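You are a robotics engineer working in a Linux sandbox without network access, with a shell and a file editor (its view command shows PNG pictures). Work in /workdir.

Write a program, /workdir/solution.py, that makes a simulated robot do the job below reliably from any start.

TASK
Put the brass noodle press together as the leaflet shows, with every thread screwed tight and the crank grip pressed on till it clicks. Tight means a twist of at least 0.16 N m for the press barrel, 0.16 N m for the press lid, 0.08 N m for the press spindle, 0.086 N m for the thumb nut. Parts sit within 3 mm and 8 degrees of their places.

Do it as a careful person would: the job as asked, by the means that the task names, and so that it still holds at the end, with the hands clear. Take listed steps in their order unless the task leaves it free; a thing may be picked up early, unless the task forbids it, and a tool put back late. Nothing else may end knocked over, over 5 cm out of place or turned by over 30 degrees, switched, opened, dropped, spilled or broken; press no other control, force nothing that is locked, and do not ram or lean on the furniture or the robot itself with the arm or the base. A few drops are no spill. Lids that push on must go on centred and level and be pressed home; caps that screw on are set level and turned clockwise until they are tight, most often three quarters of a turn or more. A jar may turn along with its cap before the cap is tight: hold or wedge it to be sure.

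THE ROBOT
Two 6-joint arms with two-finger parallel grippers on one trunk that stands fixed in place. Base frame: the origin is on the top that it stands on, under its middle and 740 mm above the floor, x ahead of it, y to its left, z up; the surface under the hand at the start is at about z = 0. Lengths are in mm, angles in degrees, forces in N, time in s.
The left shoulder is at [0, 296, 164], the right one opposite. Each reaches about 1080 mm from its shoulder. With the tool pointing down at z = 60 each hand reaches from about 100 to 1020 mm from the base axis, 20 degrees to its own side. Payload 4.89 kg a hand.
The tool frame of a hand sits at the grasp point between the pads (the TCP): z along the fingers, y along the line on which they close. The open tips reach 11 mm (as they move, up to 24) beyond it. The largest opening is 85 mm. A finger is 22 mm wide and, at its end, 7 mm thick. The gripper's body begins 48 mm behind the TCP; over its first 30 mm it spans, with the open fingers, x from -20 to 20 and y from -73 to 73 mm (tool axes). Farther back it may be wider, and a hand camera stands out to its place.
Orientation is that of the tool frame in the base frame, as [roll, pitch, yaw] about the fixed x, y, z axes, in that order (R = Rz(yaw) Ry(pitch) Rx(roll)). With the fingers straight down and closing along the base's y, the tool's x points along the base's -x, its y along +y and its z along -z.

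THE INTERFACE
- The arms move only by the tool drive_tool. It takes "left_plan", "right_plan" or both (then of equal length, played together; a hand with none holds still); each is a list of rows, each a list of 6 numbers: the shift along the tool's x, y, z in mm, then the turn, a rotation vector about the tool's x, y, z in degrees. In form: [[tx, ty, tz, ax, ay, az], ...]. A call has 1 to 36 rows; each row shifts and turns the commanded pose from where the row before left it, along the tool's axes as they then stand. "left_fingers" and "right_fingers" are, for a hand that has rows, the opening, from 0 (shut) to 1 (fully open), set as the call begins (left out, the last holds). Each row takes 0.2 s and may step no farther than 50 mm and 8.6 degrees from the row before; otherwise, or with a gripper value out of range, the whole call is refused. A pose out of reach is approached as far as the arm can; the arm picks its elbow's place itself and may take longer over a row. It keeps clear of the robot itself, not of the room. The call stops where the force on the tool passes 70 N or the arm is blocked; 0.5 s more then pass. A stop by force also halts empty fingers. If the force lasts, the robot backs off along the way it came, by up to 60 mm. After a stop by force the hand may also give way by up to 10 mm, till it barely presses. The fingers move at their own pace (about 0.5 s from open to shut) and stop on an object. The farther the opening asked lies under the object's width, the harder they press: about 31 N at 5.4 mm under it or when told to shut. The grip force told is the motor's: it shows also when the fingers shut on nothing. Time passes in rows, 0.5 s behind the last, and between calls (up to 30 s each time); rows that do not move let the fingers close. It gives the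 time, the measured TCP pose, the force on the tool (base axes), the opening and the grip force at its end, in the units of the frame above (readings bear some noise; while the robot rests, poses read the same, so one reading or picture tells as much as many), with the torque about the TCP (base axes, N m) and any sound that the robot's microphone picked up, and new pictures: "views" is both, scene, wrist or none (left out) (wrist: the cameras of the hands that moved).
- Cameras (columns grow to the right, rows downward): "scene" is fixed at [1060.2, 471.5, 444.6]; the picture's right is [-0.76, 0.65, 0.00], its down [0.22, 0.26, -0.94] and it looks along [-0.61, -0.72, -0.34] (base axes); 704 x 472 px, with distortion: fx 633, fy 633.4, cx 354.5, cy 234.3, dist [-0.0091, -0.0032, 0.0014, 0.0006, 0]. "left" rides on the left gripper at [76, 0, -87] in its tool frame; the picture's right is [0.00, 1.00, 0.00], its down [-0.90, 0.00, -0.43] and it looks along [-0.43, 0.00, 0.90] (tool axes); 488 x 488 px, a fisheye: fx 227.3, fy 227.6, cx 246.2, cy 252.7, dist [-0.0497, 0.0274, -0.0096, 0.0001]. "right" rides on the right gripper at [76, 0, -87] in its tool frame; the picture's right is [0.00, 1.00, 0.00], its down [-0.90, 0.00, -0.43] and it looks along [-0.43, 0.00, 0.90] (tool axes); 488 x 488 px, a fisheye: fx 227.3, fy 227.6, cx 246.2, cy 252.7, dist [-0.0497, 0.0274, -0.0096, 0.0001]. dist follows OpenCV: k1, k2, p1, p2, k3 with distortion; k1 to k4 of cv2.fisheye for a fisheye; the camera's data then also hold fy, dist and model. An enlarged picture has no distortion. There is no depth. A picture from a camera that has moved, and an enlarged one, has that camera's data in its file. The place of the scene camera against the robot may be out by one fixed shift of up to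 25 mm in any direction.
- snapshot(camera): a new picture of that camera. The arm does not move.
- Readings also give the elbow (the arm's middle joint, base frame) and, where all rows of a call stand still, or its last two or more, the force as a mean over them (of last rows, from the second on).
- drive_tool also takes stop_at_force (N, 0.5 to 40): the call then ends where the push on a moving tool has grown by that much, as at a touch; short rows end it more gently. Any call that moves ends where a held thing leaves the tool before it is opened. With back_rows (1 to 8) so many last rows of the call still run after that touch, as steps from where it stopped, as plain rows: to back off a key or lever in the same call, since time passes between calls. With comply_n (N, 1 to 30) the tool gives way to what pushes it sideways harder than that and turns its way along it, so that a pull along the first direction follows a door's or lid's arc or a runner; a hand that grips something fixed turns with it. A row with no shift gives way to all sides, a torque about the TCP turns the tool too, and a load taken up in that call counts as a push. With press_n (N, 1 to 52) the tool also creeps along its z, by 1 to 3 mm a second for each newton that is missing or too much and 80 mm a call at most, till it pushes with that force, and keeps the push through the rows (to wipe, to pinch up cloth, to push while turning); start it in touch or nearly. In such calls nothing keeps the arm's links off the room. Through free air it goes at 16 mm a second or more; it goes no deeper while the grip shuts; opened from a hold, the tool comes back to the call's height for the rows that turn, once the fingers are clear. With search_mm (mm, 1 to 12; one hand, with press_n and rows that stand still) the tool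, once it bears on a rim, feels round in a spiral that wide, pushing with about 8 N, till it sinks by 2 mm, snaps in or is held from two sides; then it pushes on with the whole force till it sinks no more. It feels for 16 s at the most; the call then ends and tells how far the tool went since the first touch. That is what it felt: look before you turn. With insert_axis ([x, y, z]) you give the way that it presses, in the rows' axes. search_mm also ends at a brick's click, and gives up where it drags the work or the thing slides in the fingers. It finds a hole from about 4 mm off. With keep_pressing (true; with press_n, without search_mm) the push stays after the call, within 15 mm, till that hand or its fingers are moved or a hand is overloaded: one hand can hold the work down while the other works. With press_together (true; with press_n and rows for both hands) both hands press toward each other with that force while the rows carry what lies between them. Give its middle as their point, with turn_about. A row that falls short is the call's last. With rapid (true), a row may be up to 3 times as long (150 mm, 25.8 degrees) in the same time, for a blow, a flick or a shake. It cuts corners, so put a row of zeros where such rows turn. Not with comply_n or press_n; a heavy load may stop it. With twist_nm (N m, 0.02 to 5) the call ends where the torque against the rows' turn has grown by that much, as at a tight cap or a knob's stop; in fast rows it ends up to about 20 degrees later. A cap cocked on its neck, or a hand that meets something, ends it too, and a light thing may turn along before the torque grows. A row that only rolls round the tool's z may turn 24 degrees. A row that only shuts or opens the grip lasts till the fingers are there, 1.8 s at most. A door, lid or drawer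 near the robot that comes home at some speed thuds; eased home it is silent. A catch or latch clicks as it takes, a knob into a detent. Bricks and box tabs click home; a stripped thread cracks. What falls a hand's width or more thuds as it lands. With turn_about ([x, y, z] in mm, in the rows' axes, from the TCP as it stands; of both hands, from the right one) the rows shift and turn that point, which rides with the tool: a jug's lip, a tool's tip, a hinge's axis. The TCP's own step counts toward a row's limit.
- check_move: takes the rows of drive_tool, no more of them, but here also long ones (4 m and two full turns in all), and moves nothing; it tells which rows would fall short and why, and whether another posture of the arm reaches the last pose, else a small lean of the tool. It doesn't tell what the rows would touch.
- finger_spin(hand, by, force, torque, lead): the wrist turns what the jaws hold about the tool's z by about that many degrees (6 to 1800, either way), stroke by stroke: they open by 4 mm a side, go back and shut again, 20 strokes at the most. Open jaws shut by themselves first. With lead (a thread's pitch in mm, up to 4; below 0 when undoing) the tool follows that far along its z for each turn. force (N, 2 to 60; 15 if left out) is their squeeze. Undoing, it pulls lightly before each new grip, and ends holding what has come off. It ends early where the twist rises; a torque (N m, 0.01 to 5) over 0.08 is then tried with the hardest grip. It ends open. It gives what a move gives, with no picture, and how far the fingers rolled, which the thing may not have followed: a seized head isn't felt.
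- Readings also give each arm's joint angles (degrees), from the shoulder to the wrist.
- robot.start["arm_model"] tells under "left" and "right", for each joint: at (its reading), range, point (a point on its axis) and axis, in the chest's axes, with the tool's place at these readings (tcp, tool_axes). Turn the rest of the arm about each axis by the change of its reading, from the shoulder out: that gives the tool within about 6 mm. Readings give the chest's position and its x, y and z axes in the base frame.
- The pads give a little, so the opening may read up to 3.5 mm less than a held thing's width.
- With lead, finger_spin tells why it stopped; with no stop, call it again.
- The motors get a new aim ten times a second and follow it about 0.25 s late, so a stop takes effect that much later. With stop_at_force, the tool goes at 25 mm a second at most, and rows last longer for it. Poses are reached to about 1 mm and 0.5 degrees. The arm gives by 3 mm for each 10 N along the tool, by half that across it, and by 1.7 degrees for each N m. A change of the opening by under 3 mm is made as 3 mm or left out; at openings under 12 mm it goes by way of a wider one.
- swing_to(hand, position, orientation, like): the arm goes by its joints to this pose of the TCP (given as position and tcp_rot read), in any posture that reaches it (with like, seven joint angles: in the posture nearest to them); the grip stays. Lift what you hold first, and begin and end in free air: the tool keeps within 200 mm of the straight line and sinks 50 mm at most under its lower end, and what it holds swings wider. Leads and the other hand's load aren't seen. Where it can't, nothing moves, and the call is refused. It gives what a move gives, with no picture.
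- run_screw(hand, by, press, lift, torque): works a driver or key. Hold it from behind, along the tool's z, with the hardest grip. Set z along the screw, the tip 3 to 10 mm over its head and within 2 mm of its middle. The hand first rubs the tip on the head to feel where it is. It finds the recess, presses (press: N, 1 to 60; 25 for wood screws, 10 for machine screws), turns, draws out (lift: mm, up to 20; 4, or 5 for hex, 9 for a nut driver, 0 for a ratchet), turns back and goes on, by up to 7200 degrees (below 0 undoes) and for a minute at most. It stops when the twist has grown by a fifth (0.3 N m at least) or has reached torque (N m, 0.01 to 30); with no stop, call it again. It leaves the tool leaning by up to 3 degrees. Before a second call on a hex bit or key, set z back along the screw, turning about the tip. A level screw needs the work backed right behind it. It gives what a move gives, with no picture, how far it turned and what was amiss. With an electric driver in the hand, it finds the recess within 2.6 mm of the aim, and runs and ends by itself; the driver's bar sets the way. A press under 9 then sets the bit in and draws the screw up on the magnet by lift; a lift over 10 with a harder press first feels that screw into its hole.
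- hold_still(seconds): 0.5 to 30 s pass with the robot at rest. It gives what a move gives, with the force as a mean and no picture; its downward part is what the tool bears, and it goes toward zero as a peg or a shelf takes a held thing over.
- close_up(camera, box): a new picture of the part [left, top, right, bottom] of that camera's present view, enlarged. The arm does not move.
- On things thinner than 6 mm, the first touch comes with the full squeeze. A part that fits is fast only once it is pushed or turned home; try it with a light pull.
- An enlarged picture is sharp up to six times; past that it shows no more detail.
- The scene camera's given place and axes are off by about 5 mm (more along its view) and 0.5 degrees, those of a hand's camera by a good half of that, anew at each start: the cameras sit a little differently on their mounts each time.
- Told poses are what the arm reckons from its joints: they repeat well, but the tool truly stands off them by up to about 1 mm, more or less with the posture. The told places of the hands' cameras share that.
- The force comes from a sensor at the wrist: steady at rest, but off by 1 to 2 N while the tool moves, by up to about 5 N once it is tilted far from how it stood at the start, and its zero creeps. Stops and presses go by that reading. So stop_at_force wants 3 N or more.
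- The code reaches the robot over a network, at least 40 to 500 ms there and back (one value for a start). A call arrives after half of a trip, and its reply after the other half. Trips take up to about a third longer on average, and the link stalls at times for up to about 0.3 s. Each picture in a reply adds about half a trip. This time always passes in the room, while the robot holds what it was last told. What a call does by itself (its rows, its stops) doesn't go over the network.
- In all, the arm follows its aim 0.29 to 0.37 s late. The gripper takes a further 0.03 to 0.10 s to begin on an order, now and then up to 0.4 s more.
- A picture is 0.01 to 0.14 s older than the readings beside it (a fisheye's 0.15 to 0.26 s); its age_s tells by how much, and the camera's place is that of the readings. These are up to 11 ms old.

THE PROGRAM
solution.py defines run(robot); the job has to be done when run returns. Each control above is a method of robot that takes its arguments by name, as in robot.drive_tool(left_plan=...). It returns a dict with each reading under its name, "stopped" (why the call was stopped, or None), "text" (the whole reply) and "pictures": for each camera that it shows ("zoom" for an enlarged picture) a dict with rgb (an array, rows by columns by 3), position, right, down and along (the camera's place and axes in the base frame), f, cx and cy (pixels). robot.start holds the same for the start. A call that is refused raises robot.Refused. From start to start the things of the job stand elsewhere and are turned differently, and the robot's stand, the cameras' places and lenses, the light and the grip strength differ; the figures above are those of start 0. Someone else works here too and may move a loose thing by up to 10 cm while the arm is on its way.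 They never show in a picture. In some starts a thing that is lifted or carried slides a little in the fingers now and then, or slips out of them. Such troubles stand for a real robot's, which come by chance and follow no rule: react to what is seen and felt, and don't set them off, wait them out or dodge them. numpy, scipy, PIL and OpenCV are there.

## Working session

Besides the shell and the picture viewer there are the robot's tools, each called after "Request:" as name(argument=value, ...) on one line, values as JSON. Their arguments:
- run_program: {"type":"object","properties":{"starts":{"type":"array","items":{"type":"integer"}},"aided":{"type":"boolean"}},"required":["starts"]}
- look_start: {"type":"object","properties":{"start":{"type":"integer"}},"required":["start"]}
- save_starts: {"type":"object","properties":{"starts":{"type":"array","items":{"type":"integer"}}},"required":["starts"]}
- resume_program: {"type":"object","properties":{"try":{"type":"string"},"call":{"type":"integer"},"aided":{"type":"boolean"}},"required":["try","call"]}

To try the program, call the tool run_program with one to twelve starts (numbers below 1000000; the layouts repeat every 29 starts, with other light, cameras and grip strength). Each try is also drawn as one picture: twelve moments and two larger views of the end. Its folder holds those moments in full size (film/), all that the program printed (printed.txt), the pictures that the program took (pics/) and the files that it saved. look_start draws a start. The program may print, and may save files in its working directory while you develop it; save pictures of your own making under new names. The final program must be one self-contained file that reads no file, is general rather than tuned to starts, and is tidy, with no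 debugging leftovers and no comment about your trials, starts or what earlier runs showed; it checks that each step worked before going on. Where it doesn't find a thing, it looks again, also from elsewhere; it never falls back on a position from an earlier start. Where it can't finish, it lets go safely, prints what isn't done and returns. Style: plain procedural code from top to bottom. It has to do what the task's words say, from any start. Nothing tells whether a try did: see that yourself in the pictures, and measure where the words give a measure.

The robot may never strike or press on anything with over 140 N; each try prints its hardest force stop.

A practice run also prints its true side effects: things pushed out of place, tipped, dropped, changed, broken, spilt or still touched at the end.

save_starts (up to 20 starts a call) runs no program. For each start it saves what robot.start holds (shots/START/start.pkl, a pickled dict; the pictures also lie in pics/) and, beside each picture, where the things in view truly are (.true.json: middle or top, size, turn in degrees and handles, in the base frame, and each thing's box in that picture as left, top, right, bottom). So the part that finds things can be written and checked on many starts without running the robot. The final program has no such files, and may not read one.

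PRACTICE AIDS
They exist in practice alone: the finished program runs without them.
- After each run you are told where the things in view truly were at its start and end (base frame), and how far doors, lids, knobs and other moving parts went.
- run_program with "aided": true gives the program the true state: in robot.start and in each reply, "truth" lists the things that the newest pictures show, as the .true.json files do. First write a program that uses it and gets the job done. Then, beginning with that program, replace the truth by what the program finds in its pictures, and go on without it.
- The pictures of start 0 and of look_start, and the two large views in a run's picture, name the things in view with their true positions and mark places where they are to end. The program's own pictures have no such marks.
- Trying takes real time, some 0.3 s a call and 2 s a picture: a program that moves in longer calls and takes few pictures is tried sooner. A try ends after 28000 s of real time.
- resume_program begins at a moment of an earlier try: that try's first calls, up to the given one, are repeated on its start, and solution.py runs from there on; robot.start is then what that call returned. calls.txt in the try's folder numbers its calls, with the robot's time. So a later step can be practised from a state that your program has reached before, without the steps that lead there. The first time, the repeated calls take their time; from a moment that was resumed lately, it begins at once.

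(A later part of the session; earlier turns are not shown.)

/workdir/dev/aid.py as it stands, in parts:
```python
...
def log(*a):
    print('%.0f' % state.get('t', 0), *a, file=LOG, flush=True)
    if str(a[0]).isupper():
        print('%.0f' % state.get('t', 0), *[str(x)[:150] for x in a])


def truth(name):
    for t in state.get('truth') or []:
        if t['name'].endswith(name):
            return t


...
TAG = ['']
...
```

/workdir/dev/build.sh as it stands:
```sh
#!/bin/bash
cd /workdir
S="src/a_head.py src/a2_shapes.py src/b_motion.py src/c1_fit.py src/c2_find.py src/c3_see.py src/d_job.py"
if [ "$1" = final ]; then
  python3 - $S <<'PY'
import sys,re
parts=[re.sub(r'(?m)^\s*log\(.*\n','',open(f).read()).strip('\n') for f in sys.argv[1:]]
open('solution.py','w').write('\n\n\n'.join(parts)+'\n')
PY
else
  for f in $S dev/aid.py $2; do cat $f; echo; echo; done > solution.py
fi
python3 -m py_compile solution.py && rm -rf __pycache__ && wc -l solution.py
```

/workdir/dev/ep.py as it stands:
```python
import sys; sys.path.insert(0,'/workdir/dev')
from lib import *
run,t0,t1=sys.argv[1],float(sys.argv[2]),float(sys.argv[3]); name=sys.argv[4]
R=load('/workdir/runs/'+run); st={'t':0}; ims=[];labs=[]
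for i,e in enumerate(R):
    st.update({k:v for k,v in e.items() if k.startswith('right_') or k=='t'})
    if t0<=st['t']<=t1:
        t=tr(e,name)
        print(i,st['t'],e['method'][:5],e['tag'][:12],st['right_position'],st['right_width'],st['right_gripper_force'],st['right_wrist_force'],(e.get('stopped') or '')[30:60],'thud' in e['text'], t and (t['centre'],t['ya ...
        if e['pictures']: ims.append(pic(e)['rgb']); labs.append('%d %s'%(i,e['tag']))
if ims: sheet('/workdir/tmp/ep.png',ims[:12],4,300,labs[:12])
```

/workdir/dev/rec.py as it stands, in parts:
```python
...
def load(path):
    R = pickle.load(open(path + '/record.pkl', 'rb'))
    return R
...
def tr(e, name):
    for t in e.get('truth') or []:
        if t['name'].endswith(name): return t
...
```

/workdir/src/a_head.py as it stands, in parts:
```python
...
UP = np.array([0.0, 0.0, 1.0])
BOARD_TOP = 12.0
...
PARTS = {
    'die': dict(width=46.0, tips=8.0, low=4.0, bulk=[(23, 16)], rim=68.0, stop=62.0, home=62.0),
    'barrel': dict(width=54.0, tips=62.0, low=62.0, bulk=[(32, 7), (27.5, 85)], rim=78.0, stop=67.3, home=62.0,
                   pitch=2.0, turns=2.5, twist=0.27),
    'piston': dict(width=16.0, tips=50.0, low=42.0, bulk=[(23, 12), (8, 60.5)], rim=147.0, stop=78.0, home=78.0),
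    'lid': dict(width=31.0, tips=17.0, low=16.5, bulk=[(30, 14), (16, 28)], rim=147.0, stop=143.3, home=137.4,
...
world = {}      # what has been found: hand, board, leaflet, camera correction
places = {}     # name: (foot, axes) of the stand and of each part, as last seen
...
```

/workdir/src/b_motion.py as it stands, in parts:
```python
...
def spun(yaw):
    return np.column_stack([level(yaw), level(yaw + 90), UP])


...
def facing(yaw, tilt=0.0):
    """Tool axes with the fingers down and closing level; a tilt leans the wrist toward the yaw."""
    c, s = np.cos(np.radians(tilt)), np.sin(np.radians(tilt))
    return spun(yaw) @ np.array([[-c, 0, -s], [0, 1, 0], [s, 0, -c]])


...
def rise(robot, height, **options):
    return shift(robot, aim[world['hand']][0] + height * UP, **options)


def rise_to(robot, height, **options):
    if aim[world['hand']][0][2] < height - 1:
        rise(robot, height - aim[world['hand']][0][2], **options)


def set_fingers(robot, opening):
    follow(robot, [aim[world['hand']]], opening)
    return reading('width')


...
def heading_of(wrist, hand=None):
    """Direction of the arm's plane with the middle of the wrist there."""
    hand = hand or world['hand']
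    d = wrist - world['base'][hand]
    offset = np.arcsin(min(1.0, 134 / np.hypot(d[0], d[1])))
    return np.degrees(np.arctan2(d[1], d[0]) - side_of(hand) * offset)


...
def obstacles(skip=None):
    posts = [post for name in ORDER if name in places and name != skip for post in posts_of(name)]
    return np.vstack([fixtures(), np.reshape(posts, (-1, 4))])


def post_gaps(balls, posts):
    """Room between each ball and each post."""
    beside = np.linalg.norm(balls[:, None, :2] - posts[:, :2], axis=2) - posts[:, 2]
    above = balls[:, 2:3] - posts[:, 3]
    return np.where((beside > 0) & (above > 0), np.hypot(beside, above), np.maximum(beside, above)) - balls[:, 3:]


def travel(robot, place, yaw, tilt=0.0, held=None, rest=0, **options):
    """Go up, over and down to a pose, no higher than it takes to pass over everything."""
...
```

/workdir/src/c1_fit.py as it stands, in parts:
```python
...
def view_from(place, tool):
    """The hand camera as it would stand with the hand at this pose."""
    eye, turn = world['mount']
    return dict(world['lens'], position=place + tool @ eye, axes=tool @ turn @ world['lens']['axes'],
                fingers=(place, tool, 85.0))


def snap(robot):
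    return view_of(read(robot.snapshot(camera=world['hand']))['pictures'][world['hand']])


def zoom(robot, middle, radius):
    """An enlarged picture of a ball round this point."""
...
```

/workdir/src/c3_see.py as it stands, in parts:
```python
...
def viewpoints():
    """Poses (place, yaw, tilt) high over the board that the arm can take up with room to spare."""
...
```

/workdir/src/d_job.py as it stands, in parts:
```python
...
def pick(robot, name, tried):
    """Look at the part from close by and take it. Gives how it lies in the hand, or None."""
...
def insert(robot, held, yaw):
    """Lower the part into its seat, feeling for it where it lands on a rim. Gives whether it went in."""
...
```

Request:
run_program(starts=[43,44,45,46,47,48,59,60,61,66,67,70], aided=true)

```text
start 43: the program ran to its end; ended at 516 s after 315 calls; force stops 0; side effects: none; picture: runs/020_start43/film.png
truly, at the start (base frame, mm): noodle die middle [390.0, -112.0, 20.0], turned 159.0 degrees; press piston middle [577.0, -457.0, 42.0], turned -152.0 degrees; press crank middle [585.0, 31.0, 36.0], turned 90.0 degrees; press barrel middle [362.0, -203.0, 55.0], turned -103.0 degrees; press lid middle [498.0, -369.0, 26.0], turned -174.0 degrees; press spindle middle [662.0, -110.0, 42.0], turned -166.0 degrees; thumb nut middle [527.0, 71.0, 20.0], turned 10.0 degrees; crank grip middle [543.0, 1.0, 32.0], turned 69.0 degrees; press stand middle [515.0, -160.0, 40.0], turned 90.0 degrees; tambi press work board middle [505.0, -160.0, 20.0], turned 90.0 degrees; tambi press leaflet middle [185.0, -106.0, 133.0], turned 95.0 degrees
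truly, at the end (base frame, mm): noodle die middle [515.0, -159.0, 70.0], turned 148.0 degrees; press piston middle [515.0, -159.0, 108.0], turned -135.0 degrees; press crank middle [516.0, -128.0, 194.0], turned 88.0 degrees; press barrel middle [515.0, -159.0, 105.0], turned -127.0 degrees; press lid middle [515.0, -159.0, 151.0], turned 5.0 degrees; press spindle middle [515.0, -159.0, 170.0], turned -91.0 degrees; thumb nut middle [515.0, -159.0, 196.0], turned 92.0 degrees; crank grip middle [517.0, -96.0, 208.0], turned 61.0 degrees; press stand middle [515.0, -159.0, 40.0], turned 90.0 degrees; tambi press work board middle [505.0, -160.0, 20.0], turned 90.0 degrees; tambi press leaflet middle [186.0, -106.0, 133.0], turned 95.0 degrees
The press is assembled.

start 44: the program ran to its end; ended at 562 s after 308 calls; force stops 0; side effects: none; picture: runs/020_start44/film.png
truly, at the start (base frame, mm): noodle die middle [561.0, -34.0, 20.0], turned 49.0 degrees; press piston middle [702.0, -109.0, 42.0], turned -99.0 degrees; press crank middle [635.0, 31.0, 36.0], turned 90.0 degrees; press barrel middle [412.0, -256.0, 55.0], turned 19.0 degrees; press lid middle [596.0, -427.0, 26.0], turned 44.0 degrees; press spindle middle [482.0, 81.0, 42.0], turned 89.0 degrees; thumb nut middle [535.0, 60.0, 20.0], turned 90.0 degrees; crank grip middle [597.0, 65.0, 32.0], turned -36.0 degrees; press stand middle [565.0, -160.0, 40.0], turned 90.0 degrees; tambi press work board middle [555.0, -160.0, 20.0], turned 90.0 degrees
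truly, at the end (base frame, mm): noodle die middle [565.0, -160.0, 70.0], turned 7.0 degrees; press piston middle [566.0, -159.0, 108.0], turned -100.0 degrees; press crank middle [566.0, -128.0, 194.0], turned 89.0 degrees; press barrel middle [566.0, -160.0, 105.0], turned 5.0 degrees; press lid middle [566.0, -160.0, 151.0], turned -131.0 degrees; press spindle middle [566.0, -160.0, 170.0], turned 180.0 degrees; thumb nut middle [566.0, -160.0, 196.0], turned 170.0 degrees; crank grip middle [566.0, -96.0, 208.0], turned -47.0 degrees; press stand middle [566.0, -160.0, 40.0], turned 90.0 degrees; tambi press work board middle [555.0, -160.0, 20.0], turned 90.0 degrees; tambi press leaflet middle [222.0, -134.0, 133.0], turned 95.0 degrees
The press is assembled.

start 45: the program ran to its end; ended at 521 s after 320 calls; force stops 0; side effects: none; picture: runs/020_start45/film.png
truly, at the start (base frame, mm): noodle die middle [600.0, -276.0, 20.0], turned -2.0 degrees; press piston middle [688.0, -391.0, 42.0], turned -64.0 degrees; press crank middle [635.0, 31.0, 36.0], turned 90.0 degrees; press barrel middle [693.0, -99.0, 55.0], turned 124.0 degrees; press lid middle [685.0, -201.0, 26.0], turned 100.0 degrees; press spindle middle [532.0, -46.0, 42.0], turned 167.0 degrees; thumb nut middle [564.0, 41.0, 20.0], turned -85.0 degrees; crank grip middle [504.0, 111.0, 32.0], turned 16.0 degrees; tambi press leaflet middle [218.0, -136.0, 133.0], turned 87.0 degrees; press stand middle [565.0, -160.0, 40.0], turned 90.0 degrees; tambi press work board middle [555.0, -160.0, 20.0], turned 90.0 degrees; maize cup middle [280.0, -680.0, 168.0], turned -90.0 degrees
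truly, at the end (base frame, mm): noodle die middle [565.0, -160.0, 70.0], turned 85.0 degrees; press piston middle [565.0, -159.0, 108.0], turned -49.0 degrees; press crank middle [565.0, -128.0, 194.0], turned 89.0 degrees; press barrel middle [565.0, -160.0, 105.0], turned 97.0 degrees; press lid middle [565.0, -160.0, 151.0], turned -94.0 degrees; press spindle middle [565.0, -160.0, 170.0], turned -90.0 degrees; thumb nut middle [565.0, -160.0, 196.0], turned 42.0 degrees; crank grip middle [566.0, -96.0, 208.0], turned -3.0 degrees; press stand middle [565.0, -160.0, 40.0], turned 90.0 degrees; tambi press work board middle [555.0, -160.0, 20.0], turned 90.0 degrees; tambi press leaflet middle [220.0, -136.0, 133.0], turned 87.0 degrees
364 SLID crank [ 1.1  0.4 -1.5] lean 1.0 0.8 2
The press is assembled.

start 46: the program ran to its end; ended at 480 s after 268 calls; force stops 0; side effects: none; picture: runs/020_start46/film.png
truly, at the start (base frame, mm): noodle die middle [437.0, -213.0, 20.0], turned 38.0 degrees; press piston middle [697.0, -422.0, 42.0], turned 135.0 degrees; press crank middle [635.0, 31.0, 36.0], turned 90.0 degrees; press barrel middle [435.0, -367.0, 55.0], turned 8.0 degrees; press lid middle [535.0, -339.0, 26.0], turned -155.0 degrees; press spindle middle [696.0, -144.0, 42.0], turned -6.0 degrees; thumb nut middle [545.0, 14.0, 20.0], turned 126.0 degrees; crank grip middle [613.0, 119.0, 32.0], turned 111.0 degrees; maize cup middle [280.0, -680.0, 168.0], turned -90.0 degrees; press stand middle [565.0, -160.0, 40.0], turned 90.0 degrees; tambi press work board middle [555.0, -160.0, 20.0], turned 90.0 degrees
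truly, at the end (base frame, mm): noodle die middle [565.0, -159.0, 70.0], turned 41.0 degrees; press piston middle [565.0, -159.0, 108.0], turned 161.0 degrees; press crank middle [566.0, -127.0, 192.0], turned 89.0 degrees; press barrel middle [565.0, -160.0, 105.0], turned 5.0 degrees; press lid middle [565.0, -160.0, 151.0], turned 25.0 degrees; press spindle middle [565.0, -160.0, 170.0], turned 89.0 degrees; thumb nut middle [557.0, 2.0, 24.0], turned 38.0 degrees; crank grip middle [613.0, 119.0, 32.0], turned 111.0 degrees; maize cup middle [280.0, -680.0, 168.0], turned -90.0 degrees
361 LOST crank [590. -95. 237.] foot [ 591. -105.  210.] stopped in row 12 (right hand): the held thing left the tool; the commanded pose is now the measured one
386 FALLEN crank [595.  -58.8  10.6] lean 0.0 0.56 0.58 err [-0.4  1.  -1.4] tilt 0
449 LOST nut [545.  14. 191.] foot [545.  14. 160.] stopped in row 6 (right hand): the held thing left the tool; the commanded pose is now the measured one
478 SURVEY missing ['nut']
Not fitted: nut, grip

start 47: the program ran to its end; ended at 567 s after 335 calls; force stops 0; side effects: none; picture: runs/020_start47/film.png
truly, at the start (base frame, mm): noodle die middle [682.0, -112.0, 20.0], turned 39.0 degrees; press piston middle [387.0, -261.0, 42.0], turned -7.0 degrees; press crank middle [635.0, 31.0, 36.0], turned 90.0 degrees; press barrel middle [643.0, -365.0, 55.0], turned 146.0 degrees; press lid middle [603.0, -463.0, 26.0], turned -13.0 degrees; press spindle middle [616.0, 140.0, 42.0], turned -117.0 degrees; thumb nut middle [550.0, 99.0, 20.0], turned -92.0 degrees; crank grip middle [544.0, 9.0, 32.0], turned -165.0 degrees; press stand middle [565.0, -160.0, 40.0], turned 90.0 degrees; tambi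 press work board middle [555.0, -160.0, 20.0], turned 90.0 degrees; tambi press leaflet middle [211.0, -127.0, 133.0], turned 88.0 degrees; maize cup middle [280.0, -680.0, 168.0], turned -90.0 degrees
truly, at the end (base frame, mm): noodle die middle [565.0, -159.0, 70.0], turned 38.0 degrees; press piston middle [565.0, -159.0, 108.0], turned 3.0 degrees; press crank middle [566.0, -128.0, 194.0], turned 88.0 degrees; press barrel middle [565.0, -159.0, 105.0], turned 140.0 degrees; press lid middle [565.0, -159.0, 151.0], turned 160.0 degrees; press spindle middle [565.0, -159.0, 170.0], turned 0.0 degrees; thumb nut middle [565.0, -159.0, 196.0], turned -62.0 degrees; crank grip middle [558.0, -53.0, 23.0], turned 95.0 degrees
534 LOST grip [567. -96. 268.] foot [567. -95. 222.] stopped in row 12 (right hand): the held thing left the tool; the commanded pose is now the measured one
565 SURVEY missing ['grip']
Not fitted: grip

start 48: the program ran to its end; ended at 604 s after 295 calls; force stops 0; side effects: none; picture: runs/020_start48/film.png
truly, at the start (base frame, mm): noodle die middle [700.0, -217.0, 20.0], turned -129.0 degrees; press piston middle [703.0, -366.0, 42.0], turned -164.0 degrees; press crank middle [635.0, 31.0, 36.0], turned 90.0 degrees; press barrel middle [447.0, -290.0, 55.0], turned 26.0 degrees; press lid middle [478.0, -441.0, 26.0], turned 128.0 degrees; press spindle middle [718.0, 32.0, 42.0], turned 77.0 degrees; thumb nut middle [543.0, 3.0, 20.0], turned 77.0 degrees; crank grip middle [545.0, 120.0, 32.0], turned 90.0 degrees; press stand middle [565.0, -160.0, 40.0], turned 90.0 degrees; tambi press work board middle [555.0, -160.0, 20.0], turned 90.0 degrees; maize cup middle [280.0, -680.0, 168.0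], turned -90.0 degrees; tambi press leaflet middle [258.0, -129.0, 133.0], turned 88.0 degrees
truly, at the end (base frame, mm): noodle die middle [565.0, -161.0, 70.0], turned -122.0 degrees; press piston middle [565.0, -160.0, 108.0], turned -144.0 degrees; press crank middle [566.0, -129.0, 194.0], turned 87.0 degrees; press barrel middle [565.0, -160.0, 105.0], turned 16.0 degrees; press lid middle [565.0, -160.0, 151.0], turned -39.0 degrees; press spindle middle [565.0, -160.0, 170.0], turned 178.0 degrees; thumb nut middle [565.0, -160.0, 196.0], turned 159.0 degrees; crank grip middle [568.0, -96.0, 208.0], turned 28.0 degrees; press stand middle [565.0, -160.0, 40.0], turned 90.0 degrees; tambi press work board middle [555.0, -160.0, 20.0], turned 90.0 degrees; tambi press leaflet middle [258.0, -129.0, 133.0], turned 88.0 degrees
The press is assembled.

start 59: the program ran to its end; ended at 514 s after 308 calls; force stops 0; side effects: none; picture: runs/020_start59/film.png
truly, at the start (base frame, mm): noodle die middle [552.0, -29.0, 20.0], turned 73.0 degrees; press piston middle [567.0, -265.0, 42.0], turned 93.0 degrees; press crank middle [635.0, 31.0, 36.0], turned 90.0 degrees; press barrel middle [432.0, -442.0, 55.0], turned 79.0 degrees; press lid middle [569.0, -491.0, 26.0], turned 97.0 degrees; press spindle middle [620.0, -276.0, 42.0], turned -27.0 degrees; thumb nut middle [567.0, 50.0, 20.0], turned -69.0 degrees; crank grip middle [509.0, 42.0, 32.0], turned -95.0 degrees; press stand middle [565.0, -160.0, 40.0], turned 90.0 degrees; tambi press work board middle [555.0, -160.0, 20.0], turned 90.0 degrees; tambi press leaflet middle [228.0, -124.0, 133.0], turned 91.0 degrees; maize cup middle [280.0, -680.0, 168.0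], turned -90.0 degrees
truly, at the end (base frame, mm): noodle die middle [565.0, -159.0, 70.0], turned 46.0 degrees; press piston middle [566.0, -159.0, 108.0], turned 105.0 degrees; press crank middle [565.0, -128.0, 194.0], turned 89.0 degrees; press barrel middle [565.0, -159.0, 105.0], turned 93.0 degrees; press lid middle [565.0, -159.0, 151.0], turned -80.0 degrees; press spindle middle [565.0, -159.0, 170.0], turned 90.0 degrees; thumb nut middle [565.0, -159.0, 196.0], turned 41.0 degrees; crank grip middle [566.0, -96.0, 208.0], turned -109.0 degrees; press stand middle [565.0, -159.0, 40.0], turned 90.0 degrees; tambi press work board middle [555.0, -160.0, 20.0], turned 90.0 degrees; tambi press leaflet middle [228.0, -124.0, 133.0], turned 91.0 degrees
The press is assembled.

start 60: the program ran to its end; ended at 611 s after 314 calls; force stops 0; side effects: none; picture: runs/020_start60/film.png
truly, at the start (base frame, mm): noodle die middle [644.0, -473.0, 20.0], turned -126.0 degrees; press piston middle [420.0, -206.0, 42.0], turned 69.0 degrees; press crank middle [635.0, 31.0, 36.0], turned 90.0 degrees; press barrel middle [421.0, -12.0, 55.0], turned 6.0 degrees; press lid middle [453.0, -111.0, 26.0], turned -106.0 degrees; press spindle middle [575.0, 210.0, 30.0], turned 39.0 degrees; thumb nut middle [535.0, 60.0, 20.0], turned 90.0 degrees; crank grip middle [509.0, 113.0, 32.0], turned -179.0 degrees; press stand middle [565.0, -160.0, 40.0], turned 90.0 degrees; tambi press work board middle [555.0, -160.0, 20.0], turned 90.0 degrees; tambi press leaflet middle [245.0, -108.0, 133.0], turned 89.0 degrees
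truly, at the end (base frame, mm): noodle die middle [565.0, -159.0, 70.0], turned -99.0 degrees; press piston middle [565.0, -159.0, 108.0], turned 70.0 degrees; press crank middle [566.0, -128.0, 194.0], turned 87.0 degrees; press barrel middle [565.0, -160.0, 105.0], turned -38.0 degrees; press lid middle [565.0, -160.0, 151.0], turned 42.0 degrees; press spindle middle [565.0, -160.0, 170.0], turned 88.0 degrees; thumb nut middle [565.0, -160.0, 196.0], turned 124.0 degrees; crank grip middle [568.0, -96.0, 208.0], turned 161.0 degrees; press stand middle [565.0, -160.0, 40.0], turned 90.0 degrees; tambi press work board middle [555.0, -160.0, 20.0], turned 90.0 degrees; tambi press leaflet middle [245.0, -108.0, 133.0], turned 89.0 degrees
The press is assembled.

start 61: the program ran to its end; ended at 606 s after 329 calls; force stops 0; side effects: none; picture: runs/020_start61/film.png
truly, at the start (base frame, mm): noodle die middle [402.0, -228.0, 20.0], turned -162.0 degrees; press piston middle [724.0, -361.0, 42.0], turned -167.0 degrees; press crank middle [635.0, 31.0, 36.0], turned 90.0 degrees; press barrel middle [643.0, -295.0, 55.0], turned -77.0 degrees; press lid middle [478.0, -418.0, 26.0], turned -134.0 degrees; press spindle middle [436.0, 125.0, 42.0], turned -166.0 degrees; thumb nut middle [598.0, 112.0, 20.0], turned 3.0 degrees; crank grip middle [581.0, 1.0, 32.0], turned 90.0 degrees; tambi press leaflet middle [215.0, -136.0, 133.0], turned 83.0 degrees; press stand middle [565.0, -160.0, 40.0], turned 90.0 degrees; tambi press work board middle [555.0, -160.0, 20.0], turned 90.0 degrees; maize cup middle [280.0, -680.0, 168.0], turned -90.0 degrees
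truly, at the end (base frame, mm): noodle die middle [565.0, -159.0, 70.0], turned -158.0 degrees; press piston middle [565.0, -159.0, 108.0], turned -153.0 degrees; press crank middle [566.0, -128.0, 194.0], turned 88.0 degrees; press barrel middle [565.0, -159.0, 105.0], turned -85.0 degrees; press lid middle [565.0, -159.0, 151.0], turned 44.0 degrees; press spindle middle [565.0, -159.0, 170.0], turned -91.0 degrees; thumb nut middle [565.0, -159.0, 196.0], turned 78.0 degrees; crank grip middle [567.0, -96.0, 208.0], turned 83.0 degrees; press stand middle [565.0, -159.0, 40.0], turned 90.0 degrees; tambi press work board middle [555.0, -160.0, 20.0], turned 90.0 degrees; tambi press leaflet middle [229.0, -138.0, 133.0], turned 86.0 degrees
The press is assembled.

start 66: the program ran to its end; ended at 641 s after 310 calls; force stops 0; side effects: none; picture: runs/020_start66/film.png
truly, at the start (base frame, mm): noodle die middle [430.0, -156.0, 20.0], turned -148.0 degrees; press piston middle [447.0, -321.0, 42.0], turned -22.0 degrees; press crank middle [635.0, 31.0, 36.0], turned 90.0 degrees; press barrel middle [689.0, -124.0, 55.0], turned 48.0 degrees; press lid middle [450.0, -465.0, 26.0], turned 167.0 degrees; press spindle middle [526.0, 207.0, 30.0], turned -174.0 degrees; thumb nut middle [573.0, 79.0, 20.0], turned 6.0 degrees; crank grip middle [518.0, 49.0, 32.0], turned 74.0 degrees; maize cup middle [280.0, -680.0, 168.0], turned -90.0 degrees; press stand middle [565.0, -160.0, 40.0], turned 90.0 degrees; tambi press work board middle [555.0, -160.0, 20.0], turned 90.0 degrees; tambi press leaflet middle [257.0, -106.0, 133.0], turned 90.0 degrees
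truly, at the end (base frame, mm): noodle die middle [564.0, -159.0, 70.0], turned -156.0 degrees; press piston middle [565.0, -159.0, 108.0], turned -3.0 degrees; press crank middle [565.0, -128.0, 194.0], turned 88.0 degrees; press barrel middle [564.0, -159.0, 105.0], turned 25.0 degrees; press lid middle [564.0, -159.0, 151.0], turned 4.0 degrees; press spindle middle [564.0, -159.0, 170.0], turned -92.0 degrees; thumb nut middle [564.0, -159.0, 196.0], turned 114.0 degrees; crank grip middle [567.0, -96.0, 208.0], turned 60.0 degrees; press stand middle [564.0, -159.0, 40.0], turned 90.0 degrees; tambi press work board middle [555.0, -160.0, 20.0], turned 90.0 degrees; tambi press leaflet middle [257.0, -106.0, 133.0], turned 90.0 degrees
57 LOST die [ 462. -158.  107.] foot [ 462. -158.   77.] stopped in row 5 (right hand): the held thing left the tool; the commanded pose is now the measured one
69 FALLEN die [ 428.2 -156.    13. ] lean 0.0 0.69 0.72 err [-0.8 -1.   1. ] tilt 0
The press is assembled.

start 67: the program ran to its end; ended at 497 s after 293 calls; force stops 0; side effects: none; picture: runs/020_start67/film.png
truly, at the start (base frame, mm): noodle die middle [438.0, -401.0, 20.0], turned -55.0 degrees; press piston middle [619.0, -491.0, 42.0], turned -172.0 degrees; press crank middle [635.0, 31.0, 36.0], turned 90.0 degrees; press barrel middle [710.0, -91.0, 55.0], turned 87.0 degrees; press lid middle [637.0, -388.0, 26.0], turned -5.0 degrees; press spindle middle [686.0, 119.0, 42.0], turned 128.0 degrees; thumb nut middle [583.0, 30.0, 20.0], turned -55.0 degrees; crank grip middle [615.0, 104.0, 32.0], turned 84.0 degrees; press stand middle [565.0, -160.0, 40.0], turned 90.0 degrees; tambi press work board middle [555.0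, -160.0, 20.0], turned 90.0 degrees; maize cup middle [280.0, -680.0, 168.0], turned -90.0 degrees; tambi press leaflet middle [236.0, -108.0, 133.0], turned 98.0 degrees; groundnut cup middle [290.0, -820.0, 168.0], turned -90.0 degrees
truly, at the end (base frame, mm): noodle die middle [565.0, -160.0, 70.0], turned -23.0 degrees; press piston middle [565.0, -160.0, 108.0], turned -137.0 degrees; press crank middle [565.0, -129.0, 194.0], turned 90.0 degrees; press barrel middle [565.0, -160.0, 105.0], turned 62.0 degrees; press lid middle [565.0, -160.0, 151.0], turned 178.0 degrees; press spindle middle [565.0, -160.0, 170.0], turned -180.0 degrees; thumb nut middle [565.0, -160.0, 196.0], turned 42.0 degrees; crank grip middle [565.0, -96.0, 208.0], turned 70.0 degrees; press stand middle [565.0, -160.0, 40.0], turned 90.0 degrees; tambi press work board middle [555.0, -160.0, 20.0], turned 90.0 degrees; tambi press leaflet middle [236.0, -108.0, 133.0], turned 98.0 degrees
234 SLID spindle [ 0.2  1.  -5.3] lean 0.3 0.61 2
The press is assembled.

start 70: the program ran to its end; ended at 566 s after 327 calls; force stops 0; side effects: none; picture: runs/020_start70/film.png
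truly, at the start (base frame, mm): noodle die middle [552.0, -184.0, 20.0], turned 46.0 degrees; press piston middle [785.0, -147.0, 42.0], turned 48.0 degrees; press crank middle [427.0, 118.0, 36.0], turned 135.0 degrees; press barrel middle [542.0, 97.0, 55.0], turned -103.0 degrees; press lid middle [689.0, -93.0, 26.0], turned 90.0 degrees; press spindle middle [350.0, -110.0, 42.0], turned -100.0 degrees; thumb nut middle [362.0, 64.0, 20.0], turned 177.0 degrees; crank grip middle [341.0, 13.0, 32.0], turned -165.0 degrees; press stand middle [513.0, -67.0, 40.0], turned 135.0 degrees; tambi press work board middle [506.0, -74.0, 20.0], turned 135.0 degrees; tambi press leaflet middle [296.0, -326.0, 133.0], turned 130.0 degrees; maize cup middle [679.0, -636.0, 168.0], turned -45.0 degrees
truly, at the end (base frame, mm): noodle die middle [513.0, -67.0, 70.0], turned 103.0 degrees; press piston middle [513.0, -67.0, 108.0], turned 60.0 degrees; press crank middle [491.0, -45.0, 194.0], turned 135.0 degrees; press barrel middle [513.0, -67.0, 105.0], turned -137.0 degrees; press lid middle [513.0, -67.0, 151.0], turned -105.0 degrees; press spindle middle [513.0, -67.0, 170.0], turned 46.0 degrees; thumb nut middle [513.0, -67.0, 196.0], turned -74.0 degrees; crank grip middle [468.0, -22.0, 208.0], turned 124.0 degrees; press stand middle [513.0, -67.0, 40.0], turned 135.0 degrees; tambi press work board middle [506.0, -74.0, 20.0], turned 135.0 degrees; tambi press leaflet middle [297.0, -325.0, 133.0], turned 130.0 degrees
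48 SLID die [ 0.3 -0.4 -4.9] lean 0.3 0.93 2
152 LOST piston [545. -93. 232.] foot [546. -94. 158.] stopped in row 9 (right hand): the held thing left the tool; the commanded pose is now the measured one
174 FALLEN piston [ 581.6 -124.3   12. ] lean 0.0 0.56 0.54 err [ 0.6 -0.3  0. ] tilt 0
305 SLID spindle [ 0.2 -0.3 -3.7] lean 0.5 0.74 2
The press is assembled.
```

```bash
cd /workdir; python3 dev/ep.py 020_start46 445 462 nut | cut -c1-170 | head -8; cp tmp/ep.png tmp/ep1.png; python3 dev/ep.py 020_start47 530 546 grip | cut -c1-170 | head -8; python3 - <<'EOF'
import cv2,numpy as np
a=cv2.imread('/workdir/tmp/ep1.png'); b=cv2.imread('/workdir/tmp/ep.png')
cv2.imwrite('/workdir/tmp/ep.png',np.vstack([a[:300],b[:600]]))
EOF
grep -A14 "LOST crank" runs/020_start46/log.txt | cut -c1-120
```

```text
243 447.0 drive  [545.3, 14.4, 42.8] 25.5 25.9 [0.0, -0.3, 1.8]  False ([545.0, 14.0, 20.0], 126.0, 0)
244 447.0 close see_taken nu [545.3, 14.4, 42.8] 25.5 25.9 [0.0, -0.3, 1.8]  False ([545.0, 14.0, 20.0], 126.0, 0)
245 449.1 drive  [544.6, 13.8, 190.9] 0.0 19.8 [-0.3, -1.2, 0.6]  the held thing left the tool; False ([557.0, 1.0, 25.0], 28.0, 93)
246 450.3 drive search nut [544.1, 13.8, 265.0] 0.0 19.6 [0.1, -0.4, 0.8]  False ([557.0, 2.0, 24.0], 38.0, 90)
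247 452.2 drive survey [629.1, -23.8, 278.5] 85.2 0.0 [-0.5, -0.2, 0.6]  False ([557.0, 2.0, 24.0], 38.0, 90)
248 452.2 snaps survey [629.1, -23.8, 278.5] 85.2 0.0 [-0.5, -0.2, 0.6]  False ([557.0, 2.0, 24.0], 38.0, 90)
249 452.2 close see_loose nu [629.1, -23.8, 278.5] 85.2 0.0 [-0.5, -0.2, 0.6]  False ([557.0, 2.0, 24.0], 38.0, 90)
250 455.3 drive survey [557.5, -99.7, 278.8] 85.2 0.1 [-0.2, -0.2, 1.5]  False ([557.0, 2.0, 24.0], 38.0, 90)
311 530.4 drive  [544.0, 8.8, 58.6] 22.7 44.4 [0.2, -0.7, 1.8]  False ([544.0, 9.0, 32.0], -165.0, 0)
312 530.4 close see_taken gr [544.0, 8.8, 58.6] 22.7 44.4 [0.2, -0.7, 1.8]  False ([544.0, 9.0, 32.0], -165.0, 0)
313 533.6 drive  [567.1, -95.8, 268.1] 0.0 35.8 [0.2, -0.1, 0.5] : the held thing left the tool True ([591.0, -51.0, 34.0], 87.0, 11)
314 535.6 drive see_on_press [566.9, -96.1, 274.5] 85.3 0.0 [0.3, -0.1, 0.8]  False ([558.0, -53.0, 23.0], 95.0, 87)
315 535.6 close see_on_press [566.9, -96.1, 274.5] 85.3 0.0 [0.3, -0.1, 0.8]  False ([558.0, -53.0, 23.0], 95.0, 87)
316 538.7 drive see_on_press [567.3, -95.0, 273.4] 85.3 0.1 [-0.2, -0.5, 0.3]  False ([558.0, -53.0, 23.0], 95.0, 87)
317 538.7 close see_on_press [567.3, -95.0, 273.4] 85.3 0.1 [-0.2, -0.5, 0.3]  False ([558.0, -53.0, 23.0], 95.0, 87)
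318 543.6 drive survey [631.4, -160.9, 273.2] 85.3 0.0 [-0.1, 0.3, 0.5]  False ([558.0, -53.0, 23.0], 95.0, 87)
361 LOST crank [590. -95. 237.] foot [ 591. -105.  210.] stopped in row 12 (right hand): the held thing left the tool; t
366 on press crank [ 5.34  5.33 -0.34] lean 9.1 0.17
375 loose crank [627.2   7.   19.9] 0.12 err [31.8 66.8  7.9] tilt 0
375 loose crank [595.9 -59.2  12.1] 0.87 err [0.5 0.6 0.1] tilt 0
375 survey missing []
386 FALLEN crank [595.  -58.8  10.6] lean 0.0 0.56 0.58 err [-0.4  1.  -1.4] tilt 0
414 loose crank [595.1 -60.4  12.5] 0.83 err [-0.3 -0.5  0.5] tilt 0
418 loose crank [595.3 -60.7  12.7] 0.86 err [-0.2 -0.9  0.7] tilt 0
418 centre crank yaw 100 tilt 0 opening 34.0 [-0.11  0.14 -0.  ]
420 taken crank 0.92 lean 0.2 in tool [ 9.84 -0.09 27.06]
423 held crank [-0.1  0.  -0.4] lean 0.5 0.88 1
429    . {'stop_at_force': 4} stopped in row 14: the force on the tool changed by as much as was asked
429 down crank [ 0.18 -0.57 -0.23] [-0.3, -1.1, 1.7]
437 on press crank [ 0.2  -0.11  0.91] lean 6.9 0.81
437 target [ 565.31 -159.22  199.07] 88.86698208556565
```

View /workdir/tmp/ep.png

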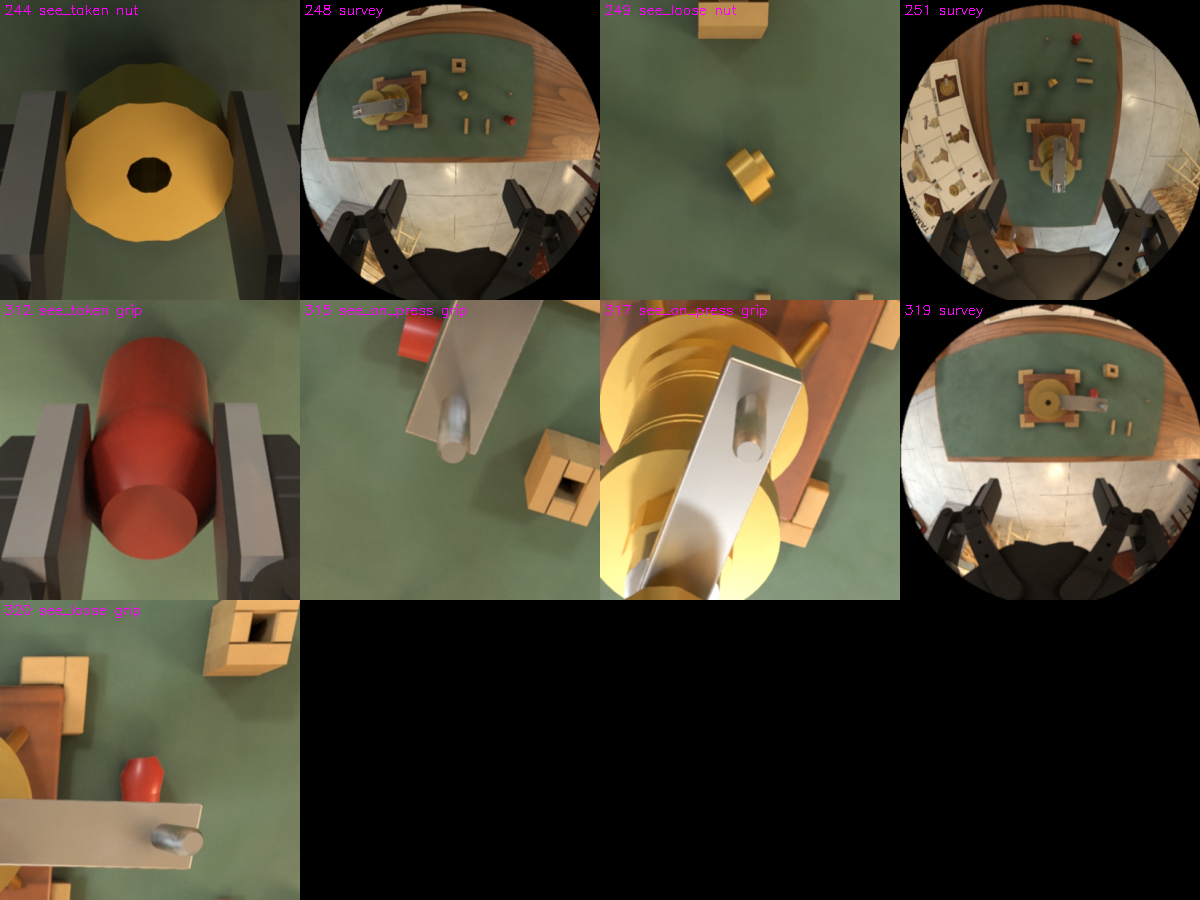

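```bash
cd /workdir; python3 - <<'EOF'
import sys; sys.path.insert(0,'/workdir/dev')
from lib import *
R=load('/workdir/runs/020_start47'); print(tr(R[319],'grip'))
EOF
cat > dev/drop.py <<'EOF'
rng = np.random.default_rng()


def fit_part(robot, name):
    held = None
    for _ in range(4):
        if name in places and held is None:
            held = pick(robot, name, [])
    if held is None:
        return True
    middle, byaw = world['board']
    best = None
    for _ in range(60):
        spot = middle + spun(byaw) @ [rng.uniform(-240, 280), rng.uniform(-60, 70), BOARD_TOP]
        gap = post_gaps(np.r_[spot, 30][None], obstacles(name)).min()
        if best is None or gap > best[0]:
            best = (gap, spot)
    spot = best[1]
    tilt = rng.choice([15, 35, 55, 65, 75])
    yaw = heading_of(spot) + rng.uniform(-30, 30)
    height = rng.uniform(120, 210)
    rise(robot, 30)
    rise_to(robot, 200)
    travel(robot, spot + height * UP - facing(yaw, tilt) @ held['pose'][0], yaw, tilt, held, rest=1)
    set_fingers(robot, 85)
    places.pop(name)
    rise_to(robot, 265)
    poses = viewpoints()
    poses.sort(key=lambda p: np.linalg.norm((view_from(p[0], facing(*p[1:]))['position'] - spot)[:2]) + 3 * p[2])
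    travel(robot, *poses[0], rest=5)
    TAG.append('drop ' + name)
    snap(robot)
    t = truth(name)
    log('drop', name, tilt, round(height), t and (t['centre'], t['yaw'], t['tilt']))
    if t and t['centre'][2] > -5:
        c = np.array(t['centre'], float)
        zoom(robot, c, 60)
        if 400 < c[0] < 700 and np.linalg.norm((c - world['target'])[:2]) > 100:
            for side in (-70, 70):
                travel(robot, np.r_[c[:2], 125], heading_of(c) + side, rest=1)
                zoom(robot, c, 25 + PARTS[name]['bulk'][-1][1] / 2 + 20 * (name == 'crank'))
        places[name] = (np.r_[c[:2], 12], np.eye(3))
    TAG.pop()
    return True


def aim_at_next(robot, name):
    pass
EOF
dev/build.sh dev dev/drop.py
```

```text
{'name': 'crank grip', 'centre': [558.0, -53.0, 23.0], 'size': [23.0, 23.0, 40.0], 'yaw': 95.0, 'tilt': 87, 'foot_top_z': [9.0, 37.0]}
1493 solution.py
```

Request:
run_program(starts=[0,1,7,8,9,11], aided=true)

```text
start 0: the program ran to its end; ended at 241 s after 184 calls; force stops 0; side effects: press spindle was dropped, not set down; press nut was dropped, not set down; press barrel was dropped, not set down; press die was dropped, not set down; press lid was dropped, not set down; press crank was dropped, not set down; picture: runs/021_start0/film.png
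truly, at the start (base frame, mm): noodle die middle [415.0, -226.0, 20.0], turned -76.0 degrees; press piston middle [708.0, -222.0, 42.0], turned -47.0 degrees; press crank middle [635.0, 31.0, 36.0], turned 90.0 degrees; press barrel middle [657.0, -334.0, 55.0], turned 30.0 degrees; press lid middle [436.0, -407.0, 26.0], turned -44.0 degrees; press spindle middle [513.0, 168.0, 42.0], turned -100.0 degrees; thumb nut middle [569.0, 61.0, 20.0], turned -164.0 degrees; crank grip middle [545.0, 120.0, 32.0], turned 90.0 degrees; press stand middle [565.0, -160.0, 40.0], turned 90.0 degrees; tambi press leaflet middle [235.0, -130.0, 133.0], turned 86.0 degrees; tambi press work board middle [555.0, -160.0, 20.0], turned 90.0 degrees; maize cup middle [280.0, -680.0, 168.0], turned -90.0 degrees
truly, at the end (base frame, mm): noodle die middle [522.0, -326.0, 20.0], turned -97.0 degrees; press piston middle [674.0, -248.0, 42.0], turned -51.0 degrees; press crank middle [623.0, 63.0, 36.0], turned 80.0 degrees; press barrel middle [597.0, -394.0, 55.0], turned -6.0 degrees; press lid middle [613.0, -300.0, 26.0], turned -14.0 degrees; press spindle middle [610.0, -4.0, 25.0], turned 121.0 degrees; thumb nut middle [532.0, 19.0, 20.0], turned -92.0 degrees; crank grip middle [526.0, -289.0, 23.0], turned -97.0 degrees; press stand middle [565.0, -160.0, 40.0], turned 90.0 degrees; tambi press work board middle [555.0, -160.0, 20.0], turned 90.0 degrees; tambi press leaflet middle [262.0, -138.0, 133.0], turned 89.0 degrees
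The press is assembled.

start 1: the program ran to its end; ended at 204 s after 167 calls; force stops 0; side effects: press crank was dropped, not set down; press lid was dropped, not set down; press spindle was dropped, not set down; press die was dropped, not set down; picture: runs/021_start1/film.png
truly, at the start (base frame, mm): noodle die middle [552.0, -29.0, 20.0], turned 73.0 degrees; press piston middle [567.0, -265.0, 42.0], turned 93.0 degrees; press crank middle [635.0, 31.0, 36.0], turned 90.0 degrees; press barrel middle [432.0, -442.0, 55.0], turned 79.0 degrees; press lid middle [569.0, -491.0, 26.0], turned 97.0 degrees; press spindle middle [620.0, -276.0, 42.0], turned -27.0 degrees; thumb nut middle [567.0, 50.0, 20.0], turned -69.0 degrees; crank grip middle [509.0, 42.0, 32.0], turned -95.0 degrees; press stand middle [565.0, -160.0, 40.0], turned 90.0 degrees; tambi press leaflet middle [228.0, -124.0, 133.0], turned 91.0 degrees; maize cup middle [280.0, -680.0, 168.0], turned -90.0 degrees; tambi press work board middle [555.0, -160.0, 20.0], turned 90.0 degrees
truly, at the end (base frame, mm): noodle die middle [509.0, -357.0, 20.0], turned 13.0 degrees; press piston middle [512.0, -2.0, 29.0], turned -141.0 degrees; press crank middle [564.0, 65.0, 43.0], turned 87.0 degrees; press barrel middle [628.0, -364.0, 42.0], turned 95.0 degrees; press lid middle [537.0, -260.0, 26.0], turned 49.0 degrees; press spindle middle [640.0, 130.0, 25.0], turned 105.0 degrees; thumb nut middle [567.0, 53.0, 22.0], turned -68.0 degrees; crank grip middle [569.0, -230.0, 29.0], turned 30.0 degrees; press stand middle [565.0, -160.0, 40.0], turned 90.0 degrees; tambi press work board middle [555.0, -160.0, 20.0], turned 90.0 degrees; tambi press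 leaflet middle [267.0, -115.0, 133.0], turned 96.0 degrees
181 MOVED grip [-7.2 10.4 -0. ]
The press is assembled.

start 7: the program ran to its end; ended at 313 s after 187 calls; force stops 0; side effects: press barrel was dropped, not set down; press nut was dropped, not set down; press die was dropped, not set down; press spindle was dropped, not set down; picture: runs/021_start7/film.png
truly, at the start (base frame, mm): noodle die middle [520.0, -334.0, 20.0], turned -18.0 degrees; press piston middle [703.0, -209.0, 42.0], turned -53.0 degrees; press crank middle [635.0, 31.0, 36.0], turned 90.0 degrees; press barrel middle [437.0, -412.0, 55.0], turned 94.0 degrees; press lid middle [697.0, -333.0, 26.0], turned 171.0 degrees; press spindle middle [649.0, 138.0, 42.0], turned 180.0 degrees; thumb nut middle [499.0, 102.0, 20.0], turned -21.0 degrees; crank grip middle [583.0, 19.0, 32.0], turned 123.0 degrees; press stand middle [565.0, -160.0, 40.0], turned 90.0 degrees; tambi press work board middle [555.0, -160.0, 20.0], turned 90.0 degrees
truly, at the end (base frame, mm): noodle die middle [568.0, -370.0, 20.0], turned -22.0 degrees; press piston middle [535.0, -279.0, 42.0], turned -71.0 degrees; press crank middle [468.0, -349.0, 28.0], turned -40.0 degrees; press barrel middle [619.0, -312.0, 42.0], turned 96.0 degrees; press lid middle [546.0, -431.0, 26.0], turned -53.0 degrees; press spindle middle [532.0, -316.0, 25.0], turned -82.0 degrees; thumb nut middle [491.0, 54.0, 20.0], turned -7.0 degrees; crank grip middle [546.0, -10.0, 23.0], turned 106.0 degrees; press stand middle [568.0, -160.0, 40.0], turned 90.0 degrees; tambi press work board middle [558.0, -160.0, 20.0], turned 90.0 degrees; tambi press leaflet middle [260.0, -169.0,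 133.0], turned 99.0 degrees
The press is assembled.

start 8: the program ran to its end; ended at 245 s after 184 calls; force stops 0; side effects: press barrel on the floor; press lid was dropped, not set down; press barrel was dropped, not set down; press nut was dropped, not set down; press die was dropped, not set down; press spindle was dropped, not set down; picture: runs/021_start8/film.png
truly, at the start (base frame, mm): noodle die middle [430.0, -156.0, 20.0], turned -148.0 degrees; press piston middle [447.0, -321.0, 42.0], turned -22.0 degrees; press crank middle [635.0, 31.0, 36.0], turned 90.0 degrees; press barrel middle [689.0, -124.0, 55.0], turned 48.0 degrees; press lid middle [450.0, -465.0, 26.0], turned 168.0 degrees; press spindle middle [526.0, 207.0, 30.0], turned -174.0 degrees; thumb nut middle [573.0, 79.0, 20.0], turned 6.0 degrees; crank grip middle [518.0, 49.0, 32.0], turned 74.0 degrees; press stand middle [565.0, -160.0, 40.0], turned 90.0 degrees; tambi press work board middle [555.0, -160.0, 20.0], turned 90.0 degrees; tambi press leaflet middle [257.0, -106.0, 133.0], turned 90.0 degrees; maize cup middle [280.0, -680.0, 168.0], turned -90.0 degrees
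truly, at the end (base frame, mm): noodle die middle [598.0, -364.0, 20.0], turned -170.0 degrees; press piston middle [362.0, -476.0, 17.0], turned -126.0 degrees; press crank middle [499.0, -390.0, 28.0], turned 1.0 degrees; press barrel middle [1132.0, -444.0, -710.0], turned -18.0 degrees; press lid middle [564.0, -11.0, 26.0], turned -154.0 degrees; press spindle middle [596.0, -298.0, 25.0], turned 109.0 degrees; thumb nut middle [473.0, -251.0, 20.0], turned 151.0 degrees; crank grip middle [553.0, -324.0, 23.0], turned 66.0 degrees; press stand middle [566.0, -160.0, 40.0], turned 90.0 degrees; tambi press work board middle [556.0, -160.0, 20.0], turned 90.0 degrees; tambi press leaflet middle [257.0, -127.0, 133.0], turned 99.0 degrees
The press is assembled.

start 9: the program ran to its end; ended at 301 s after 184 calls; force stops 0; side effects: press die was dropped, not set down; press crank was dropped, not set down; press nut was dropped, not set down; press lid was dropped, not set down; picture: runs/021_start9/film.png
truly, at the start (base frame, mm): noodle die middle [438.0, -401.0, 20.0], turned -55.0 degrees; press piston middle [619.0, -491.0, 42.0], turned -172.0 degrees; press crank middle [635.0, 31.0, 36.0], turned 90.0 degrees; press barrel middle [710.0, -91.0, 55.0], turned 88.0 degrees; press lid middle [637.0, -388.0, 26.0], turned -5.0 degrees; press spindle middle [686.0, 119.0, 42.0], turned 128.0 degrees; thumb nut middle [583.0, 30.0, 20.0], turned -55.0 degrees; crank grip middle [615.0, 104.0, 32.0], turned 84.0 degrees; maize cup middle [280.0, -680.0, 168.0], turned -90.0 degrees; press stand middle [565.0, -160.0, 40.0], turned 90.0 degrees; tambi press work board middle [555.0, -160.0, 20.0], turned 90.0 degrees;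 groundnut cup middle [290.0, -820.0, 168.0], turned -90.0 degrees; bean cup middle [130.0, -680.0, 168.0], turned -90.0 degrees
truly, at the end (base frame, mm): noodle die middle [477.0, -323.0, 20.0], turned -57.0 degrees; press piston middle [547.0, -411.0, 42.0], turned -178.0 degrees; press crank middle [485.0, 124.0, 28.0], turned 57.0 degrees; press barrel middle [714.0, -90.0, 55.0], turned 91.0 degrees; press lid middle [605.0, -355.0, 26.0], turned -14.0 degrees; press spindle middle [670.0, 146.0, 25.0], turned -147.0 degrees; thumb nut middle [588.0, -278.0, 20.0], turned -74.0 degrees; crank grip middle [603.0, -16.0, 23.0], turned 58.0 degrees; press stand middle [566.0, -160.0, 40.0], turned 90.0 degrees; tambi press work board middle [556.0, -160.0, 20.0], turned 90.0 degrees; tambi press leaflet middle [244.0, -113.0, 133.0], turned 103.0 degrees
The press is assembled.

start 11: the program ran to its end; ended at 237 s after 171 calls; force stops 0; side effects: press die was dropped, not set down; press barrel was dropped, not set down; press nut was dropped, not set down; press lid was dropped, not set down; press crank was dropped, not set down; press spindle was dropped, not set down; picture: runs/021_start11/film.png
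truly, at the start (base frame, mm): noodle die middle [688.0, -83.0, 20.0], turned -69.0 degrees; press piston middle [614.0, -440.0, 42.0], turned -98.0 degrees; press crank middle [635.0, 31.0, 36.0], turned 90.0 degrees; press barrel middle [423.0, -51.0, 55.0], turned -70.0 degrees; press lid middle [651.0, -290.0, 26.0], turned 45.0 degrees; press spindle middle [415.0, 33.0, 42.0], turned 33.0 degrees; thumb nut middle [508.0, 42.0, 20.0], turned -106.0 degrees; crank grip middle [584.0, 85.0, 32.0], turned 81.0 degrees; press stand middle [565.0, -160.0, 40.0], turned 90.0 degrees; tambi press work board middle [555.0, -160.0, 20.0], turned 90.0 degrees
truly, at the end (base frame, mm): noodle die middle [493.0, -367.0, 20.0], turned -89.0 degrees; press piston middle [615.0, -454.0, 42.0], turned -96.0 degrees; press crank middle [608.0, -24.0, 32.0], turned 70.0 degrees; press barrel middle [651.0, -402.0, 41.0], turned 101.0 degrees; press lid middle [554.0, -306.0, 26.0], turned 22.0 degrees; press spindle middle [610.0, 54.0, 25.0], turned -91.0 degrees; thumb nut middle [475.0, 77.0, 20.0], turned 54.0 degrees; crank grip middle [541.0, 88.0, 23.0], turned 66.0 degrees; press stand middle [565.0, -160.0, 40.0], turned 90.0 degrees; tambi press work board middle [555.0, -160.0, 20.0], turned 90.0 degrees; tambi press leaflet middle [265.0, -162.0, 133.0], turned 94.0 degrees
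The press is assembled.
```

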